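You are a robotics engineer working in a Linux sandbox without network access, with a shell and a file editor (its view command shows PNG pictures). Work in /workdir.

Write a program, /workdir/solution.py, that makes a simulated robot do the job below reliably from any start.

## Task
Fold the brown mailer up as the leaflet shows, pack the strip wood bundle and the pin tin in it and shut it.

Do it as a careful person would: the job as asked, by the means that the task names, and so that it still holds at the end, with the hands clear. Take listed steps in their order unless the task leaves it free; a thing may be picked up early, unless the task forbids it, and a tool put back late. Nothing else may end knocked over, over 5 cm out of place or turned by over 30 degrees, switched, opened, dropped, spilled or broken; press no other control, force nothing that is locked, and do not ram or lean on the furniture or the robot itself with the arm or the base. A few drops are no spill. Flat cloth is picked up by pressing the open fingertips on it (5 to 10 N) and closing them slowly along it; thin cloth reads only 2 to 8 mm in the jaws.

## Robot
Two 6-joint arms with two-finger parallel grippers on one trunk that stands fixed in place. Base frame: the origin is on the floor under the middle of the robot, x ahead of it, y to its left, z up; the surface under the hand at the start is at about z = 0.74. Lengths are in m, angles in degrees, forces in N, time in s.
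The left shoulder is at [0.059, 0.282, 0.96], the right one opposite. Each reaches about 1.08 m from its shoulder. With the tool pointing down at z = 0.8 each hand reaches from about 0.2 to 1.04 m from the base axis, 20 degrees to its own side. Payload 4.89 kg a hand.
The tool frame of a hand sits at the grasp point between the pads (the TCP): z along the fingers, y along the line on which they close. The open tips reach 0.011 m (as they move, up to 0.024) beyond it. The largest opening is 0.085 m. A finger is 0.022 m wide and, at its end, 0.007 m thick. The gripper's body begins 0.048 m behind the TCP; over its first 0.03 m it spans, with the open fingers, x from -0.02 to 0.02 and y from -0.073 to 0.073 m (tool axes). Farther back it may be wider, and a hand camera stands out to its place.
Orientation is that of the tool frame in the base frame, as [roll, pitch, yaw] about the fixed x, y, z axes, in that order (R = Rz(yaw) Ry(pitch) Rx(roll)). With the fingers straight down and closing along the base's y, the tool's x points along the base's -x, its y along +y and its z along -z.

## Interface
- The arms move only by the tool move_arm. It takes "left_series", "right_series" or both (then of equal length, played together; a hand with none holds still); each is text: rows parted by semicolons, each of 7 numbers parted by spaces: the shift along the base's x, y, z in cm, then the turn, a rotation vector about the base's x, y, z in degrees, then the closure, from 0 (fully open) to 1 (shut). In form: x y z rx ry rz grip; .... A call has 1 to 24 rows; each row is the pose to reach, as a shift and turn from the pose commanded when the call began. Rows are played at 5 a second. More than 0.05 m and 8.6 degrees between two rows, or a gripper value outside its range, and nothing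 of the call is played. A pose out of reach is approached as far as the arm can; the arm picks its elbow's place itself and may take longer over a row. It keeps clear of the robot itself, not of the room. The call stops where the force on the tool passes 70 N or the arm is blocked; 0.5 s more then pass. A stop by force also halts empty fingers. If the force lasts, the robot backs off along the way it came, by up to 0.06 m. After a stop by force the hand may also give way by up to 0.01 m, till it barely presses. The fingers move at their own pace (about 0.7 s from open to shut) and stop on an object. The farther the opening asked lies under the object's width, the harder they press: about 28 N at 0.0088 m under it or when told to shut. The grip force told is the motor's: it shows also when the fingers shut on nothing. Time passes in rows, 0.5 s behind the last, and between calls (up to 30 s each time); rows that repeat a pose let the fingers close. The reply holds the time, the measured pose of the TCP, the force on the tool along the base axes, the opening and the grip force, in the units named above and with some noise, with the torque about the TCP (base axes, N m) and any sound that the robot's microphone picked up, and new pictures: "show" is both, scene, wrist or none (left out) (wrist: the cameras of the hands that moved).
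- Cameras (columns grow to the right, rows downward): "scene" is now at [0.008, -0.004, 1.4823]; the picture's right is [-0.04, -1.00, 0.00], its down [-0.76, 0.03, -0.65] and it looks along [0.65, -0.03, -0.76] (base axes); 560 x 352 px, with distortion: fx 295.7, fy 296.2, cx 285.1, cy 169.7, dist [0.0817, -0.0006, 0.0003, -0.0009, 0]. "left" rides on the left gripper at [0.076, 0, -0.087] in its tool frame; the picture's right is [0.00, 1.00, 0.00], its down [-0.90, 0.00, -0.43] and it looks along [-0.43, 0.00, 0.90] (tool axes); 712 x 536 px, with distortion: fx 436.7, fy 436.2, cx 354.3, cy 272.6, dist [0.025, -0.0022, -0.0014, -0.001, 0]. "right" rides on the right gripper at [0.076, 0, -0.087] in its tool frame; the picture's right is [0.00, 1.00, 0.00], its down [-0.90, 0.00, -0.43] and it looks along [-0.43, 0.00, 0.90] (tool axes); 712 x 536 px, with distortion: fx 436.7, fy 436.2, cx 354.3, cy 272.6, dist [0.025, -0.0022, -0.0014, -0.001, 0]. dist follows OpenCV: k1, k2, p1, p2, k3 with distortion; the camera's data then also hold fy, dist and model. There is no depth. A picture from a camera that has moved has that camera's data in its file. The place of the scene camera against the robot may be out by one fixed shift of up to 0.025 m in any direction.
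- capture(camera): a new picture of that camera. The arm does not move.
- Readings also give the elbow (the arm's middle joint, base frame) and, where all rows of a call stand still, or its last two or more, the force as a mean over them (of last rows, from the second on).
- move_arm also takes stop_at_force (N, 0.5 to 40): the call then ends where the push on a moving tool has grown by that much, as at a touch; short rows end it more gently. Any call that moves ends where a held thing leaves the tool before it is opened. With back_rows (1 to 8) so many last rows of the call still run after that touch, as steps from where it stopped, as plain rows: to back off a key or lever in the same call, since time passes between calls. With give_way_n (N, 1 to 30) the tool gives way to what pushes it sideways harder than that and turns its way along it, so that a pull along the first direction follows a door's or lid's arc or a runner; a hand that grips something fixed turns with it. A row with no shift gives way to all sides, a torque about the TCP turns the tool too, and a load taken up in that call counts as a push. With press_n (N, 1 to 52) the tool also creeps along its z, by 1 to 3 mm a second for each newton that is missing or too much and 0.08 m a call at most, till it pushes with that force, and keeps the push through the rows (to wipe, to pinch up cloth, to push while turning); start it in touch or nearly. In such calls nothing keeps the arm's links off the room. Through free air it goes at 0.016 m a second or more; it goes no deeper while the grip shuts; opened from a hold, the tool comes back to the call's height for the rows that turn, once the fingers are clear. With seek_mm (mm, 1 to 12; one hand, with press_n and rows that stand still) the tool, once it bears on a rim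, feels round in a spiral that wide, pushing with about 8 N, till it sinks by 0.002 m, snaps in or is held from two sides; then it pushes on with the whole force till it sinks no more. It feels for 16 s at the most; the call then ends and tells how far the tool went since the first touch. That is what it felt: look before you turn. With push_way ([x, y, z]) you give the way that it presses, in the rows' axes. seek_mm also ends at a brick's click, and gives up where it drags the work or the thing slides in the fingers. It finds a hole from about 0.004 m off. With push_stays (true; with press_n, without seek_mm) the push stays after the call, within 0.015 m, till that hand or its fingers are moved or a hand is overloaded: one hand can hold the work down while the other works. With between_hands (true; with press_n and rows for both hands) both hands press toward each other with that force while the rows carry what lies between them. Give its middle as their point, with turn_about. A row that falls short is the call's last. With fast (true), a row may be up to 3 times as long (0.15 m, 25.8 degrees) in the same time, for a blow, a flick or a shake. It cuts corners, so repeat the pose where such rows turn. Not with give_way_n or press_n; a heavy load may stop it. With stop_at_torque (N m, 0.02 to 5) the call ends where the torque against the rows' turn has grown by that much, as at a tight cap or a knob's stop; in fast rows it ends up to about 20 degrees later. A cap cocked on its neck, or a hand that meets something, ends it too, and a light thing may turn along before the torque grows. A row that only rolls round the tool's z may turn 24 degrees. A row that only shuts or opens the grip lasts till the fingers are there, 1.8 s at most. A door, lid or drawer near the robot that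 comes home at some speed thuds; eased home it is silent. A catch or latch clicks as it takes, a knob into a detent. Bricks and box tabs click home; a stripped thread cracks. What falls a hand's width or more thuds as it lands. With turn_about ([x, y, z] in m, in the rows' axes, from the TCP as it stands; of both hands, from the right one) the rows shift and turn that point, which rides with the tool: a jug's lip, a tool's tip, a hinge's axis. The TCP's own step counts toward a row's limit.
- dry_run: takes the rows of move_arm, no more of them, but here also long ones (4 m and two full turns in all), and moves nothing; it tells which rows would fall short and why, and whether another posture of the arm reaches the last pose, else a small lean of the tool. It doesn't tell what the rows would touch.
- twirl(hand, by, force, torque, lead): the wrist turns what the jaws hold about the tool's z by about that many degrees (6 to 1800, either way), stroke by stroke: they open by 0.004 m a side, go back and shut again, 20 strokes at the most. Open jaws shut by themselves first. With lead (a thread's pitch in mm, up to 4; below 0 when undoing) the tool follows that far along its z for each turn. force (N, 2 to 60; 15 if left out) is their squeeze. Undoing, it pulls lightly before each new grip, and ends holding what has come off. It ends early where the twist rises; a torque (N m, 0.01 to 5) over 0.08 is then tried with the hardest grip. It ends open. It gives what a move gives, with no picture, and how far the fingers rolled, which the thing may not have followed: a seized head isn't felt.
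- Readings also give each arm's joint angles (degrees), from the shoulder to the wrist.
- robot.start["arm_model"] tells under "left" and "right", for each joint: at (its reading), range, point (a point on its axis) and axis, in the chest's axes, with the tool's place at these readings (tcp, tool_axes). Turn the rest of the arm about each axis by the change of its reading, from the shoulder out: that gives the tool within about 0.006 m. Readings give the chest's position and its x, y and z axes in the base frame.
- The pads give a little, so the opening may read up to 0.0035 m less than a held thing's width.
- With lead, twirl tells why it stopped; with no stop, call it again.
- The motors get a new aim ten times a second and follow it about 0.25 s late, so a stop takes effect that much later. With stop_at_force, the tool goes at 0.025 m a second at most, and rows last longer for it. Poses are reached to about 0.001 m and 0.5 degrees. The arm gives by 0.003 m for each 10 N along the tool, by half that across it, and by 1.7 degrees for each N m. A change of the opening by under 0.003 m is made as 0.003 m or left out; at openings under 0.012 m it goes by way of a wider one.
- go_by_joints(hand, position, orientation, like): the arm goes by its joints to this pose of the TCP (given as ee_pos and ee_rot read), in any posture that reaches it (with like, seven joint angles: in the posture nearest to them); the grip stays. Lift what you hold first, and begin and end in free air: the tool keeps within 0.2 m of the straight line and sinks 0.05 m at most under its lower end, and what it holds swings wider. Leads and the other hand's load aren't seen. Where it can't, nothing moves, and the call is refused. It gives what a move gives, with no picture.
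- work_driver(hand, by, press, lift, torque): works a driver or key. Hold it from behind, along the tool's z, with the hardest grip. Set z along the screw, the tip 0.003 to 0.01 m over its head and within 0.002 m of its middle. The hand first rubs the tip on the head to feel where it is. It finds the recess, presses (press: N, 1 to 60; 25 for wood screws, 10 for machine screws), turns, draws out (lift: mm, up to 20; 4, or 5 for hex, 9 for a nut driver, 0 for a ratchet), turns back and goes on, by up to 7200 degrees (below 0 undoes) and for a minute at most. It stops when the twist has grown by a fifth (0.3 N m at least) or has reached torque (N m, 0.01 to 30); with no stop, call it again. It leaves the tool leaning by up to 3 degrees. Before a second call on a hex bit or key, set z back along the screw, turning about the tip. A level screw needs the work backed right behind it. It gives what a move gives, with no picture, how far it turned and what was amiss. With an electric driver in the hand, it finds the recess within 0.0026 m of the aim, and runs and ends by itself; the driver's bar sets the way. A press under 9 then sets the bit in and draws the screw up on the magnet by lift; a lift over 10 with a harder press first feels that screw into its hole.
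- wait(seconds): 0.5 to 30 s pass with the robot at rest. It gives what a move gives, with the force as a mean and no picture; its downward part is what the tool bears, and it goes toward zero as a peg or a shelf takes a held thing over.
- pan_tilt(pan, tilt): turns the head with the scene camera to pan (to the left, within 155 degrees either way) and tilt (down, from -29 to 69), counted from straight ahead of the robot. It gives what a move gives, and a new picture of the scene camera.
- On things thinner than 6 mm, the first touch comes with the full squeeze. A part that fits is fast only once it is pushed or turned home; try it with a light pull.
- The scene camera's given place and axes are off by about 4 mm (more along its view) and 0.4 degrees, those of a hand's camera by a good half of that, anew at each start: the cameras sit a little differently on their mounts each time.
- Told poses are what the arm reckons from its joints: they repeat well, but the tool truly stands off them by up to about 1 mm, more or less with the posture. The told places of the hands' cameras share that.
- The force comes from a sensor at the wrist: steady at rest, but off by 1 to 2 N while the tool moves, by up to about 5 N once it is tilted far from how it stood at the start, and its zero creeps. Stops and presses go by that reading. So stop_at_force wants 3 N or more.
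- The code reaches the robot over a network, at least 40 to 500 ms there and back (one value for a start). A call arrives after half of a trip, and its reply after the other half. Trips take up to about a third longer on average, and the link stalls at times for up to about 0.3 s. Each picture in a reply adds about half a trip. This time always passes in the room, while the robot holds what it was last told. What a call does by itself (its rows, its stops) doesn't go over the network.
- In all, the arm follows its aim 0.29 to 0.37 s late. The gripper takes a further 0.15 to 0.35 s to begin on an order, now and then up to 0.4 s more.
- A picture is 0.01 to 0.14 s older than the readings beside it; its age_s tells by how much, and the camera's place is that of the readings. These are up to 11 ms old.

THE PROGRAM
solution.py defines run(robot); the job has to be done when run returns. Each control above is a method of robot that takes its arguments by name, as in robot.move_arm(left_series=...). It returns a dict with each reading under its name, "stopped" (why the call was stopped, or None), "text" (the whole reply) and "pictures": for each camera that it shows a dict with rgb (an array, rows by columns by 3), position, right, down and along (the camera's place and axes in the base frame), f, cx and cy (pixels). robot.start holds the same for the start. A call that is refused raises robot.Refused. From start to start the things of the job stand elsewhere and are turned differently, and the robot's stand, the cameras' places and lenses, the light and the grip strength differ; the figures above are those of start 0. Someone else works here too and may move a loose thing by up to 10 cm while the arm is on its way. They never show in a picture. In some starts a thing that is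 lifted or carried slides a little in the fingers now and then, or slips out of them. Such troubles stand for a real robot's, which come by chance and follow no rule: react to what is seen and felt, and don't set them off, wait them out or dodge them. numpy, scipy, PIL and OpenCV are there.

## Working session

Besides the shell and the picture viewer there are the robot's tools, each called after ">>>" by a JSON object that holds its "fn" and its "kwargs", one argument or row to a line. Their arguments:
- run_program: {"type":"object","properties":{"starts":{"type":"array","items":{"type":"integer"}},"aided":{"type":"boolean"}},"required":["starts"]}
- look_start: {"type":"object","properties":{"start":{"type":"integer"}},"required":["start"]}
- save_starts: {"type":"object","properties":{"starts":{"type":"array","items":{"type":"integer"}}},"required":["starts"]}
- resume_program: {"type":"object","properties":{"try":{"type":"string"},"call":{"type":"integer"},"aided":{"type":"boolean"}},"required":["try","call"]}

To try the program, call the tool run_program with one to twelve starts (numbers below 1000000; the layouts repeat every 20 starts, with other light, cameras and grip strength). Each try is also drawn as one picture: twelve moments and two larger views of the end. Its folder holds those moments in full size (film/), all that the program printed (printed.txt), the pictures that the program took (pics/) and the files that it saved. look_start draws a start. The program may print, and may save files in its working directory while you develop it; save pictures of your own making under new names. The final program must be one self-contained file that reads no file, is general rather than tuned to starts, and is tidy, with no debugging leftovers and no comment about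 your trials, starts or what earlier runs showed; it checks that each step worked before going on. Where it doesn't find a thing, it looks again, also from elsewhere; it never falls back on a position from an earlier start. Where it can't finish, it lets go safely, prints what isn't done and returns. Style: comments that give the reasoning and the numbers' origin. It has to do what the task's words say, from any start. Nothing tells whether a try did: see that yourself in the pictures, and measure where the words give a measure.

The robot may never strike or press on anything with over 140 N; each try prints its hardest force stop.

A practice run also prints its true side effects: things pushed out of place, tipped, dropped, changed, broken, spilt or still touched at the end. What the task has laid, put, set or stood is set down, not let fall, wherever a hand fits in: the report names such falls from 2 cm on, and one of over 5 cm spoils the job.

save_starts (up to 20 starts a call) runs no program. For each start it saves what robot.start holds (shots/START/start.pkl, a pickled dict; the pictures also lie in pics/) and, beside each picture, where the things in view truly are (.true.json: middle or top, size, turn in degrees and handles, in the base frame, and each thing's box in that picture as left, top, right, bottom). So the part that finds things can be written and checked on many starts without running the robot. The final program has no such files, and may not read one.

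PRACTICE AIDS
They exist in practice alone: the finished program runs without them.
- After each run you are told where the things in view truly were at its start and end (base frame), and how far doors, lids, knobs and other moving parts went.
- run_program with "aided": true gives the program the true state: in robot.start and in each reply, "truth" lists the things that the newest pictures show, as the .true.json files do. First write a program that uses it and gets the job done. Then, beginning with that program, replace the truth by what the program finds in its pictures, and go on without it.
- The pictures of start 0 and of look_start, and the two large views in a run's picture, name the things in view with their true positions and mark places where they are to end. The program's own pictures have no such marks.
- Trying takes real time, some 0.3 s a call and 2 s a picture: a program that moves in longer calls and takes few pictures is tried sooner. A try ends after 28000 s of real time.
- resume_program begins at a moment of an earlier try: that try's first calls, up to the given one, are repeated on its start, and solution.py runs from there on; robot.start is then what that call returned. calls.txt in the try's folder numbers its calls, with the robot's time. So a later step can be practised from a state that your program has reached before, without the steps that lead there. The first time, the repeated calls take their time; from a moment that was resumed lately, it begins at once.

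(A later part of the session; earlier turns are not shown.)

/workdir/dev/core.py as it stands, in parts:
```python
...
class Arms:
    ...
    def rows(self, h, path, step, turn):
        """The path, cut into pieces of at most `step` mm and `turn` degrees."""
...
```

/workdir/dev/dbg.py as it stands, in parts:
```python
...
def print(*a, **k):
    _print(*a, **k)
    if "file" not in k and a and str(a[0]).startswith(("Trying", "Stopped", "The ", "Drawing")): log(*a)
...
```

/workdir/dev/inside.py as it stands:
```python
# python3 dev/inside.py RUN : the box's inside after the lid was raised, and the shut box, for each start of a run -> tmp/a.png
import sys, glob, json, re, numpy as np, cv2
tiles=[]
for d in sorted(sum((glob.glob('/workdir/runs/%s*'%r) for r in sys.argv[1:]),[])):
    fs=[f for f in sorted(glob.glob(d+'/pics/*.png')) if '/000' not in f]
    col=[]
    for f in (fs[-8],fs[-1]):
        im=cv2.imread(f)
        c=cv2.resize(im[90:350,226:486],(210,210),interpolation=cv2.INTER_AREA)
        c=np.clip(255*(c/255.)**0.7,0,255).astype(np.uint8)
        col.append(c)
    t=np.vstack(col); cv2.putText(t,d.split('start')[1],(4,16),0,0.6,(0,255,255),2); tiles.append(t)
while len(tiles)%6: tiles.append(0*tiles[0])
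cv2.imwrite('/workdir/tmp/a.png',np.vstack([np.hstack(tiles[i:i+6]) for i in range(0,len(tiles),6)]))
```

View /workdir/tmp/a.png

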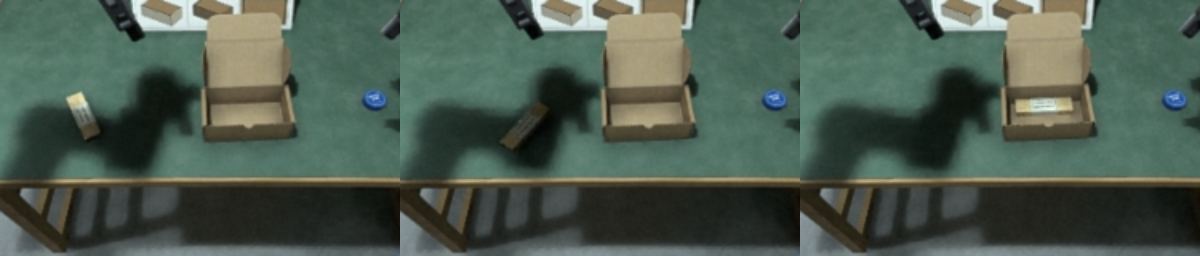

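>>> {"fn": "run_program", "kwargs": {
  "starts": [44,45,54,55,56,57]
}}

```text
start 44: the program ran to its end; ended at 766 s after 332 calls; force stops 0; side effects: none; picture: runs/064_start44/film.png
truly, at the start (base frame, m): brown mailer middle [0.635, -0.137, 0.741], turned -92.0 degrees; strip wood bundle middle [0.724, 0.182, 0.749], turned 26.0 degrees; brown mailer inside top [0.639, -0.137, 0.743], turned -92.0 degrees; pin tin middle [0.698, -0.461, 0.749], turned -95.0 degrees; brown mailer left inner wall middle [0.643, 0.056, 0.741], turned to -0.0 degrees (shut 90.0, open 0.0); brown mailer left wall top middle [0.641, 0.023, 0.741], turned to -0.0 degrees (shut 90.0, open 0.0); brown mailer left outer wall middle [0.64, -0.011, 0.741], turned to -0.0 degrees (shut 90.0, open 0.0); brown mailer left front ear middle [0.559, -0.019, 0.741], turned to -0.0 degrees (shut 90.0, open 0.0); brown mailer left back ear middle [0.72, -0.025, 0.741], turned to 0.0 degrees (shut 90.0, open 0.0); brown mailer right inner wall middle [0.628, -0.33, 0.741], turned to -0.0 degrees (shut 90.0, open 0.0); brown mailer left lid wing middle [0.802, -0.037, 0.741], turned to 0.0 degrees (shut 90.0, open 0.0); brown mailer front wall middle [0.554, -0.134, 0.741], turned to 0.0 degrees (shut 90.0, open 0.0); brown mailer right wall top middle [0.63, -0.298, 0.741], turned to -0.0 degrees (shut 90.0, open 0.0); brown mailer right outer wall middle [0.631, -0.264, 0.741], turned to -0.0 degrees (shut 90.0, open 0.0); brown mailer back wall middle [0.718, -0.14, 0.741], turned to -0.0 degrees (shut 90.0, open 0.0); brown mailer right back ear middle [0.712, -0.255, 0.741], turned to 0.0 degrees (shut 90.0, open 0.0)
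truly, at the end (base frame, m): brown mailer left wall top middle [0.622, 0.111, 0.802], turned to 92.9 degrees (shut 90.0, open 0.0); brown mailer right wall top middle [0.629, -0.075, 0.802], turned to 94.0 degrees (shut 90.0, open 0.0); brown mailer left lid wing middle [0.624, 0.103, 0.778], turned to 89.0 degrees (shut 90.0, open 0.0); brown mailer right lid wing middle [0.63, -0.067, 0.778], turned to 89.0 degrees (shut 90.0, open 0.0); brown mailer left outer wall middle [0.622, 0.114, 0.772], turned to 89.6 degrees (shut 90.0, open 0.0); brown mailer right outer wall middle [0.629, -0.078, 0.772], turned to 89.6 degrees (shut 90.0, open 0.0); brown mailer left inner wall middle [0.622, 0.107, 0.772], turned to 86.4 degrees (shut 90.0, open 0.0); brown mailer right inner wall middle [0.629, -0.071, 0.772], turned to 85.3 degrees (shut 90.0, open 0.0); brown mailer lid middle [0.626, 0.018, 0.8], turned to 91.5 degrees (shut 90.0, open 0.0); brown mailer front wall middle [0.573, 0.016, 0.772], turned to 89.3 degrees (shut 90.0, open 0.0); brown mailer tuck flap middle [0.576, 0.016, 0.771], turned to 88.1 degrees (shut 90.0, open 0.0); brown mailer back wall middle [0.676, 0.02, 0.772], turned to 91.1 degrees (shut 90.0, open 0.0)
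truly, parts that move: brown mailer left inner wall turns from 90 (shut) to 0 (open) degrees: -0 at the start, -0 to 113.8 on the way, 86.4 at the end; brown mailer left wall top turns from 90 (shut) to 0 (open) degrees: -0 at the start, -0 to 94.5 on the way, 92.9 at the end; brown mailer left outer wall turns from 90 (shut) to 0 (open) degrees: -0 at the start, -0 to 90.4 on the way, 89.6 at the end; brown mailer left front ear turns from 90 (shut) to 0 (open) degrees: -0 at the start, -77.2 to 156.8 on the way, 89.4 at the end; brown mailer left back ear turns from 90 (shut) to 0 (open) degrees: 0 at the start, -77.9 to 166.4 on the way, 89.5 at the end; brown mailer right inner wall turns from 90 (shut) to 0 (open) degrees: -0 at the start, -0 to 110.3 on the way, 85.3 at the end; brown mailer left lid wing turns from 90 (shut) to 0 (open) degrees: 0 at the start, -2.4 to 161.1 on the way, 89 at the end; brown mailer front wall turns from 90 (shut) to 0 (open) degrees: 0 at the start, 0 to 161.7 on the way, 89.3 at the end
The mailer is folded, packed and shut.

start 45: the program ran to its end; ended at 761 s after 340 calls; force stops 0; side effects: none; picture: runs/064_start45/film.png
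truly, at the start (base frame, m): brown mailer middle [0.632, -0.063, 0.741], turned -102.0 degrees; strip wood bundle middle [0.733, 0.232, 0.749], turned 104.0 degrees; brown mailer inside top [0.636, -0.064, 0.743], turned -102.0 degrees; pin tin middle [0.67, -0.378, 0.749], turned -61.0 degrees; brown mailer right inner wall middle [0.594, -0.252, 0.741], turned to -0.0 degrees (shut 90.0, open 0.0); brown mailer right wall top middle [0.6, -0.22, 0.741], turned to -0.0 degrees (shut 90.0, open 0.0); brown mailer right outer wall middle [0.607, -0.187, 0.741], turned to -0.0 degrees (shut 90.0, open 0.0); brown mailer left inner wall middle [0.671, 0.126, 0.741], turned to -0.0 degrees (shut 90.0, open 0.0); brown mailer right back ear middle [0.688, -0.192, 0.741], turned to 0.0 degrees (shut 90.0, open 0.0); brown mailer right front ear middle [0.53, -0.16, 0.741], turned to -0.0 degrees (shut 90.0, open 0.0); brown mailer left wall top middle [0.664, 0.094, 0.741], turned to -0.0 degrees (shut 90.0, open 0.0); brown mailer right lid wing middle [0.77, -0.2, 0.741], turned to 0.0 degrees (shut 90.0, open 0.0); brown mailer left outer wall middle [0.657, 0.061, 0.741], turned to -0.0 degrees (shut 90.0, open 0.0); brown mailer left front ear middle [0.576, 0.066, 0.741], turned to -0.0 degrees (shut 90.0, open 0.0); brown mailer left back ear middle [0.734, 0.034, 0.741], turned to 0.0 degrees (shut 90.0, open 0.0); brown mailer back wall middle [0.713, -0.079, 0.741], turned to -0.0 degrees (shut 90.0, open 0.0)
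truly, at the end (base frame, m): brown mailer left wall top middle [0.624, 0.112, 0.802], turned to 93.0 degrees (shut 90.0, open 0.0); brown mailer right wall top middle [0.631, -0.074, 0.802], turned to 94.2 degrees (shut 90.0, open 0.0); brown mailer left lid wing middle [0.626, 0.104, 0.778], turned to 89.0 degrees (shut 90.0, open 0.0); brown mailer right lid wing middle [0.632, -0.066, 0.778], turned to 89.0 degrees (shut 90.0, open 0.0); brown mailer left outer wall middle [0.624, 0.115, 0.772], turned to 89.6 degrees (shut 90.0, open 0.0); brown mailer right outer wall middle [0.631, -0.077, 0.772], turned to 89.6 degrees (shut 90.0, open 0.0); brown mailer left inner wall middle [0.624, 0.108, 0.772], turned to 86.3 degrees (shut 90.0, open 0.0); brown mailer right inner wall middle [0.631, -0.07, 0.772], turned to 85.1 degrees (shut 90.0, open 0.0); brown mailer lid middle [0.628, 0.019, 0.8], turned to 91.5 degrees (shut 90.0, open 0.0); brown mailer front wall middle [0.576, 0.017, 0.772], turned to 89.3 degrees (shut 90.0, open 0.0); brown mailer tuck flap middle [0.579, 0.017, 0.771], turned to 88.1 degrees (shut 90.0, open 0.0); brown mailer back wall middle [0.678, 0.021, 0.772], turned to 91.1 degrees (shut 90.0, open 0.0)
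truly, parts that move: brown mailer right inner wall turns from 90 (shut) to 0 (open) degrees: -0 at the start, -0 to 101.6 on the way, 85.1 at the end; brown mailer right wall top turns from 90 (shut) to 0 (open) degrees: -0 at the start, -0 to 99.1 on the way, 94.2 at the end; brown mailer right outer wall turns from 90 (shut) to 0 (open) degrees: -0 at the start, -0 to 90.4 on the way, 89.6 at the end; brown mailer left inner wall turns from 90 (shut) to 0 (open) degrees: -0 at the start, -0 to 111.1 on the way, 86.3 at the end; brown mailer right back ear turns from 90 (shut) to 0 (open) degrees: 0 at the start, -78.4 to 160.8 on the way, 89.5 at the end; brown mailer right front ear turns from 90 (shut) to 0 (open) degrees: -0 at the start, -78.9 to 162.7 on the way, 89.5 at the end; brown mailer left wall top turns from 90 (shut) to 0 (open) degrees: -0 at the start, -0 to 94.8 on the way, 93 at the end; brown mailer right lid wing turns from 90 (shut) to 0 (open) degrees: 0 at the start, 0 to 158.8 on the way, 89 at the end
Trying to set the strip wood bundle aside: the strip wood bundle isn't in the fingers
The mailer is folded, packed and shut.

start 54: the program ran to its end; ended at 662 s after 329 calls; force stops 0; side effects: none; picture: runs/064_start54/film.png
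truly, at the start (base frame, m): brown mailer middle [0.428, -0.046, 0.741], turned -94.0 degrees; strip wood bundle middle [0.559, 0.225, 0.749], turned -21.0 degrees; brown mailer inside top [0.432, -0.046, 0.743], turned -94.0 degrees; pin tin middle [0.482, -0.398, 0.749], turned -116.0 degrees; brown mailer left lid wing middle [0.597, 0.05, 0.741], turned to 0.0 degrees (shut 90.0, open 0.0); brown mailer right lid wing middle [0.582, -0.163, 0.741], turned to 0.0 degrees (shut 90.0, open 0.0); brown mailer left back ear middle [0.516, 0.064, 0.741], turned to 0.0 degrees (shut 90.0, open 0.0); brown mailer right back ear middle [0.5, -0.166, 0.741], turned to 0.0 degrees (shut 90.0, open 0.0); brown mailer left inner wall middle [0.441, 0.147, 0.741], turned to -0.0 degrees (shut 90.0, open 0.0); brown mailer right inner wall middle [0.414, -0.238, 0.741], turned to -0.0 degrees (shut 90.0, open 0.0); brown mailer left wall top middle [0.439, 0.114, 0.741], turned to -0.0 degrees (shut 90.0, open 0.0); brown mailer right wall top middle [0.417, -0.205, 0.741], turned to -0.0 degrees (shut 90.0, open 0.0); brown mailer left outer wall middle [0.436, 0.081, 0.741], turned to -0.0 degrees (shut 90.0, open 0.0); brown mailer right outer wall middle [0.419, -0.172, 0.741], turned to -0.0 degrees (shut 90.0, open 0.0); brown mailer tuck flap middle [0.666, -0.062, 0.741], turned to -0.0 degrees (shut 90.0, open 0.0); brown mailer lid middle [0.59, -0.057, 0.741], turned to -0.0 degrees (shut 90.0, open 0.0)
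truly, at the end (base frame, m): brown mailer left wall top middle [0.493, 0.032, 0.802], turned to 94.1 degrees (shut 90.0, open 0.0); brown mailer right wall top middle [0.504, -0.153, 0.802], turned to 93.9 degrees (shut 90.0, open 0.0); brown mailer left lid wing middle [0.495, 0.024, 0.778], turned to 89.0 degrees (shut 90.0, open 0.0); brown mailer right lid wing middle [0.505, -0.145, 0.778], turned to 89.0 degrees (shut 90.0, open 0.0); brown mailer left outer wall middle [0.493, 0.035, 0.772], turned to 89.6 degrees (shut 90.0, open 0.0); brown mailer right outer wall middle [0.504, -0.157, 0.772], turned to 89.6 degrees (shut 90.0, open 0.0); brown mailer left inner wall middle [0.493, 0.028, 0.772], turned to 85.3 degrees (shut 90.0, open 0.0); brown mailer right inner wall middle [0.503, -0.149, 0.772], turned to 85.4 degrees (shut 90.0, open 0.0); brown mailer lid middle [0.499, -0.061, 0.8], turned to 91.5 degrees (shut 90.0, open 0.0); brown mailer front wall middle [0.447, -0.064, 0.772], turned to 89.3 degrees (shut 90.0, open 0.0); brown mailer tuck flap middle [0.45, -0.064, 0.771], turned to 88.1 degrees (shut 90.0, open 0.0); brown mailer back wall middle [0.549, -0.058, 0.772], turned to 91.1 degrees (shut 90.0, open 0.0)
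truly, parts that move: brown mailer left lid wing turns from 90 (shut) to 0 (open) degrees: 0 at the start, 0 to 161.8 on the way, 89 at the end; brown mailer right lid wing turns from 90 (shut) to 0 (open) degrees: 0 at the start, -3.3 to 162.3 on the way, 89 at the end; brown mailer left back ear turns from 90 (shut) to 0 (open) degrees: 0 at the start, -78.7 to 165.6 on the way, 89.5 at the end; brown mailer right back ear turns from 90 (shut) to 0 (open) degrees: 0 at the start, -78.7 to 160.7 on the way, 89.4 at the end; brown mailer left inner wall turns from 90 (shut) to 0 (open) degrees: -0 at the start, -0 to 110.7 on the way, 85.3 at the end; brown mailer right inner wall turns from 90 (shut) to 0 (open) degrees: -0 at the start, -0 to 103.7 on the way, 85.4 at the end; brown mailer left wall top turns from 90 (shut) to 0 (open) degrees: -0 at the start, -0 to 98.4 on the way, 94.1 at the end; brown mailer right wall top turns from 90 (shut) to 0 (open) degrees: -0 at the start, -0 to 99 on the way, 93.9 at the end
The mailer is folded, packed and shut.

start 55: the program ran to its end; ended at 756 s after 344 calls; force stops 0; side effects: none; picture: runs/064_start55/film.png
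truly, at the start (base frame, m): brown mailer middle [0.538, -0.083, 0.741], turned -93.0 degrees; strip wood bundle middle [0.595, 0.262, 0.749], turned 52.0 degrees; brown mailer inside top [0.542, -0.083, 0.743], turned -93.0 degrees; pin tin middle [0.618, -0.346, 0.749], turned -89.0 degrees; brown mailer left inner wall middle [0.549, 0.11, 0.741], turned to -0.0 degrees (shut 90.0, open 0.0); brown mailer right lid wing middle [0.695, -0.198, 0.741], turned to 0.0 degrees (shut 90.0, open 0.0); brown mailer right back ear middle [0.613, -0.202, 0.741], turned to 0.0 degrees (shut 90.0, open 0.0); brown mailer left wall top middle [0.547, 0.077, 0.741], turned to -0.0 degrees (shut 90.0, open 0.0); brown mailer right inner wall middle [0.528, -0.276, 0.741], turned to -0.0 degrees (shut 90.0, open 0.0); brown mailer right wall top middle [0.53, -0.243, 0.741], turned to -0.0 degrees (shut 90.0, open 0.0); brown mailer left outer wall middle [0.545, 0.043, 0.741], turned to -0.0 degrees (shut 90.0, open 0.0); brown mailer right outer wall middle [0.532, -0.209, 0.741], turned to -0.0 degrees (shut 90.0, open 0.0); brown mailer left front ear middle [0.464, 0.036, 0.741], turned to -0.0 degrees (shut 90.0, open 0.0); brown mailer left back ear middle [0.625, 0.028, 0.741], turned to 0.0 degrees (shut 90.0, open 0.0); brown mailer lid middle [0.701, -0.092, 0.741], turned to -0.0 degrees (shut 90.0, open 0.0); brown mailer back wall middle [0.62, -0.087, 0.741], turned to -0.0 degrees (shut 90.0, open 0.0)
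truly, at the end (base frame, m): brown mailer left wall top middle [0.542, 0.064, 0.802], turned to 94.0 degrees (shut 90.0, open 0.0); brown mailer right wall top middle [0.542, -0.122, 0.802], turned to 93.5 degrees (shut 90.0, open 0.0); brown mailer left lid wing middle [0.543, 0.056, 0.778], turned to 89.0 degrees (shut 90.0, open 0.0); brown mailer right lid wing middle [0.544, -0.114, 0.778], turned to 89.0 degrees (shut 90.0, open 0.0); brown mailer left outer wall middle [0.542, 0.067, 0.772], turned to 89.6 degrees (shut 90.0, open 0.0); brown mailer right outer wall middle [0.542, -0.125, 0.772], turned to 89.6 degrees (shut 90.0, open 0.0); brown mailer left inner wall middle [0.542, 0.06, 0.772], turned to 85.3 degrees (shut 90.0, open 0.0); brown mailer right inner wall middle [0.542, -0.118, 0.772], turned to 85.8 degrees (shut 90.0, open 0.0); brown mailer lid middle [0.543, -0.029, 0.8], turned to 91.5 degrees (shut 90.0, open 0.0); brown mailer front wall middle [0.49, -0.029, 0.772], turned to 89.3 degrees (shut 90.0, open 0.0); brown mailer tuck flap middle [0.493, -0.029, 0.771], turned to 88.1 degrees (shut 90.0, open 0.0); brown mailer back wall middle [0.593, -0.029, 0.772], turned to 91.1 degrees (shut 90.0, open 0.0)
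truly, parts that move: brown mailer left inner wall turns from 90 (shut) to 0 (open) degrees: -0 at the start, -0 to 110.2 on the way, 85.3 at the end; brown mailer right lid wing turns from 90 (shut) to 0 (open) degrees: 0 at the start, -3 to 164.6 on the way, 89 at the end; brown mailer right back ear turns from 90 (shut) to 0 (open) degrees: 0 at the start, -78.6 to 160.3 on the way, 89.5 at the end; brown mailer left wall top turns from 90 (shut) to 0 (open) degrees: -0 at the start, -0 to 98.9 on the way, 94 at the end; brown mailer right inner wall turns from 90 (shut) to 0 (open) degrees: -0 at the start, -0 to 110.2 on the way, 85.8 at the end; brown mailer right wall top turns from 90 (shut) to 0 (open) degrees: -0 at the start, -0 to 99 on the way, 93.5 at the end; brown mailer left outer wall turns from 90 (shut) to 0 (open) degrees: -0 at the start, -0 to 90.4 on the way, 89.6 at the end; brown mailer right outer wall turns from 90 (shut) to 0 (open) degrees: -0 at the start, -0 to 90.4 on the way, 89.6 at the end
Trying to pack the strip wood bundle: stopped in row 7 (left hand): the held thing left the tool; the commanded pose is now the measured one
The mailer is folded, packed and shut.

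start 56: the program ran to its end; ended at 741 s after 344 calls; force stops 0; side effects: none; picture: runs/064_start56/film.png
truly, at the start (base frame, m): brown mailer middle [0.538, -0.011, 0.741], turned -100.0 degrees; strip wood bundle middle [0.669, 0.269, 0.749], turned -150.0 degrees; brown mailer inside top [0.541, -0.012, 0.743], turned -100.0 degrees; pin tin middle [0.592, -0.315, 0.749], turned -80.0 degrees; brown mailer right lid wing middle [0.679, -0.145, 0.741], turned to 0.0 degrees (shut 90.0, open 0.0); brown mailer right back ear middle [0.597, -0.138, 0.741], turned to 0.0 degrees (shut 90.0, open 0.0); brown mailer right inner wall middle [0.504, -0.202, 0.741], turned to -0.0 degrees (shut 90.0, open 0.0); brown mailer left inner wall middle [0.571, 0.179, 0.741], turned to -0.0 degrees (shut 90.0, open 0.0); brown mailer right wall top middle [0.51, -0.169, 0.741], turned to -0.0 degrees (shut 90.0, open 0.0); brown mailer left wall top middle [0.565, 0.147, 0.741], turned to -0.0 degrees (shut 90.0, open 0.0); brown mailer right outer wall middle [0.516, -0.136, 0.741], turned to -0.0 degrees (shut 90.0, open 0.0); brown mailer tuck flap middle [0.773, -0.053, 0.741], turned to -0.0 degrees (shut 90.0, open 0.0); brown mailer lid middle [0.698, -0.039, 0.741], turned to -0.0 degrees (shut 90.0, open 0.0); leaflet middle [0.95, -0.082, 0.873], turned -78.0 degrees; brown mailer left outer wall middle [0.559, 0.113, 0.741], turned to -0.0 degrees (shut 90.0, open 0.0); brown mailer left back ear middle [0.637, 0.088, 0.741], turned to 0.0 degrees (shut 90.0, open 0.0)
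truly, at the end (base frame, m): brown mailer right wall top middle [0.552, -0.122, 0.802], turned to 93.5 degrees (shut 90.0, open 0.0); brown mailer left wall top middle [0.548, 0.064, 0.802], turned to 94.2 degrees (shut 90.0, open 0.0); brown mailer right lid wing middle [0.554, -0.114, 0.778], turned to 89.0 degrees (shut 90.0, open 0.0); brown mailer left lid wing middle [0.55, 0.056, 0.778], turned to 89.0 degrees (shut 90.0, open 0.0); brown mailer right outer wall middle [0.552, -0.125, 0.772], turned to 89.6 degrees (shut 90.0, open 0.0); brown mailer left outer wall middle [0.548, 0.067, 0.772], turned to 89.6 degrees (shut 90.0, open 0.0); brown mailer right inner wall middle [0.552, -0.118, 0.772], turned to 85.8 degrees (shut 90.0, open 0.0); brown mailer left inner wall middle [0.548, 0.06, 0.772], turned to 85.1 degrees (shut 90.0, open 0.0); brown mailer lid middle [0.551, -0.029, 0.8], turned to 91.5 degrees (shut 90.0, open 0.0); brown mailer front wall middle [0.498, -0.03, 0.772], turned to 89.3 degrees (shut 90.0, open 0.0); brown mailer tuck flap middle [0.502, -0.03, 0.771], turned to 88.1 degrees (shut 90.0, open 0.0); brown mailer back wall middle [0.601, -0.028, 0.772], turned to 91.1 degrees (shut 90.0, open 0.0)
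truly, parts that move: brown mailer right lid wing turns from 90 (shut) to 0 (open) degrees: 0 at the start, -3.4 to 159.1 on the way, 89 at the end; brown mailer right back ear turns from 90 (shut) to 0 (open) degrees: 0 at the start, -78.8 to 158 on the way, 89.5 at the end; brown mailer right inner wall turns from 90 (shut) to 0 (open) degrees: -0 at the start, -0 to 109.3 on the way, 85.8 at the end; brown mailer left inner wall turns from 90 (shut) to 0 (open) degrees: -0 at the start, -0 to 111.7 on the way, 85.1 at the end; brown mailer right wall top turns from 90 (shut) to 0 (open) degrees: -0 at the start, -0 to 99.1 on the way, 93.5 at the end; brown mailer left wall top turns from 90 (shut) to 0 (open) degrees: -0 at the start, -0 to 94.2 on the way, 94.2 at the end; brown mailer right outer wall turns from 90 (shut) to 0 (open) degrees: -0 at the start, -0 to 90.4 on the way, 89.6 at the end; brown mailer tuck flap turns from 90 (shut) to 0 (open) degrees: -0 at the start, -0 to 122.7 on the way, 88.1 at the end
The mailer is folded, packed and shut.

start 57: the program ran to its end; ended at 678 s after 333 calls; force stops 0; side effects: none; picture: runs/064_start57/film.png
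truly, at the start (base frame, m): brown mailer middle [0.595, -0.174, 0.741], turned -100.0 degrees; strip wood bundle middle [0.709, 0.169, 0.749], turned -167.0 degrees; brown mailer inside top [0.599, -0.174, 0.743], turned -100.0 degrees; pin tin middle [0.646, -0.425, 0.749], turned -69.0 degrees; brown mailer right inner wall middle [0.562, -0.364, 0.741], turned to -0.0 degrees (shut 90.0, open 0.0); brown mailer right wall top middle [0.568, -0.332, 0.741], turned to -0.0 degrees (shut 90.0, open 0.0); brown mailer left inner wall middle [0.627, 0.017, 0.741], turned to -0.0 degrees (shut 90.0, open 0.0); brown mailer right outer wall middle [0.573, -0.298, 0.741], turned to -0.0 degrees (shut 90.0, open 0.0); brown mailer right back ear middle [0.655, -0.301, 0.741], turned to 0.0 degrees (shut 90.0, open 0.0); brown mailer left wall top middle [0.622, -0.016, 0.741], turned to -0.0 degrees (shut 90.0, open 0.0); brown mailer left front ear middle [0.535, -0.047, 0.741], turned to -0.0 degrees (shut 90.0, open 0.0); brown mailer left outer wall middle [0.616, -0.049, 0.741], turned to -0.0 degrees (shut 90.0, open 0.0); brown mailer right lid wing middle [0.737, -0.306, 0.741], turned to 0.0 degrees (shut 90.0, open 0.0); brown mailer right front ear middle [0.496, -0.273, 0.741], turned to -0.0 degrees (shut 90.0, open 0.0); brown mailer left back ear middle [0.693, -0.074, 0.741], turned to 0.0 degrees (shut 90.0, open 0.0); brown mailer front wall middle [0.514, -0.16, 0.741], turned to 0.0 degrees (shut 90.0, open 0.0)
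truly, at the end (base frame, m): brown mailer left wall top middle [0.599, 0.094, 0.802], turned to 93.7 degrees (shut 90.0, open 0.0); brown mailer right wall top middle [0.603, -0.092, 0.802], turned to 94.4 degrees (shut 90.0, open 0.0); brown mailer left lid wing middle [0.601, 0.086, 0.778], turned to 89.0 degrees (shut 90.0, open 0.0); brown mailer right lid wing middle [0.604, -0.084, 0.778], turned to 89.0 degrees (shut 90.0, open 0.0); brown mailer left outer wall middle [0.599, 0.097, 0.772], turned to 89.6 degrees (shut 90.0, open 0.0); brown mailer right outer wall middle [0.603, -0.095, 0.772], turned to 89.6 degrees (shut 90.0, open 0.0); brown mailer left inner wall middle [0.599, 0.09, 0.772], turned to 85.7 degrees (shut 90.0, open 0.0); brown mailer right inner wall middle [0.602, -0.088, 0.772], turned to 84.9 degrees (shut 90.0, open 0.0); brown mailer lid middle [0.601, 0.001, 0.8], turned to 91.5 degrees (shut 90.0, open 0.0); brown mailer front wall middle [0.549, 0.0, 0.772], turned to 89.3 degrees (shut 90.0, open 0.0); brown mailer tuck flap middle [0.552, 0.0, 0.771], turned to 88.1 degrees (shut 90.0, open 0.0); brown mailer back wall middle [0.652, 0.002, 0.772], turned to 91.1 degrees (shut 90.0, open 0.0)
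truly, parts that move: brown mailer right inner wall turns from 90 (shut) to 0 (open) degrees: -0 at the start, -0 to 102.1 on the way, 84.9 at the end; brown mailer right wall top turns from 90 (shut) to 0 (open) degrees: -0 at the start, -0 to 98.8 on the way, 94.4 at the end; brown mailer left inner wall turns from 90 (shut) to 0 (open) degrees: -0 at the start, -0 to 110.2 on the way, 85.7 at the end; brown mailer right outer wall turns from 90 (shut) to 0 (open) degrees: -0 at the start, -0 to 90.4 on the way, 89.6 at the end; brown mailer right back ear turns from 90 (shut) to 0 (open) degrees: 0 at the start, -77.9 to 158.5 on the way, 89.5 at the end; brown mailer left wall top turns from 90 (shut) to 0 (open) degrees: -0 at the start, -0 to 98.6 on the way, 93.7 at the end; brown mailer left front ear turns from 90 (shut) to 0 (open) degrees: -0 at the start, -78.9 to 159.3 on the way, 89.5 at the end; brown mailer left outer wall turns from 90 (shut) to 0 (open) degrees: -0 at the start, -0 to 90.4 on the way, 89.6 at the end
The mailer is folded, packed and shut.
```

```bash
cd /workdir; python3 dev/inside.py 064; python3 - <<'EOF'
import cv2,glob,numpy as np
top=cv2.imread('/workdir/tmp/a.png'); rows=[top]
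for s,sel in (('45',slice(2,8)),('55',slice(-6,None)),('56',slice(-6,None))):
    fs=[f for f in sorted(glob.glob('/workdir/runs/064_start%s/pics/*_scene.png'%s)) if '/000' not in f]
    print(s,[f[-13:-10] for f in fs])
    ims=[cv2.resize(cv2.imread(f)[70:230,150:400],(210,134),interpolation=cv2.INTER_AREA) for f in fs[sel]]
    for im,f in zip(ims,fs[sel]): cv2.putText(im,s+':'+f[-13:-10],(2,128),0,0.45,(0,255,255),1)
    while len(ims)<6: ims.append(0*ims[0])
    rows.append(np.hstack(ims))
cv2.imwrite('/workdir/tmp/a.png',np.vstack(rows))
EOF
```

```text
45 ['001', '009', '010', '011', '012', '025', '038', '286', '308']
55 ['001', '009', '010', '011', '012', '025', '280', '292', '315']
56 ['001', '009', '010', '011', '012', '025', '029', '042', '290', '313']
```

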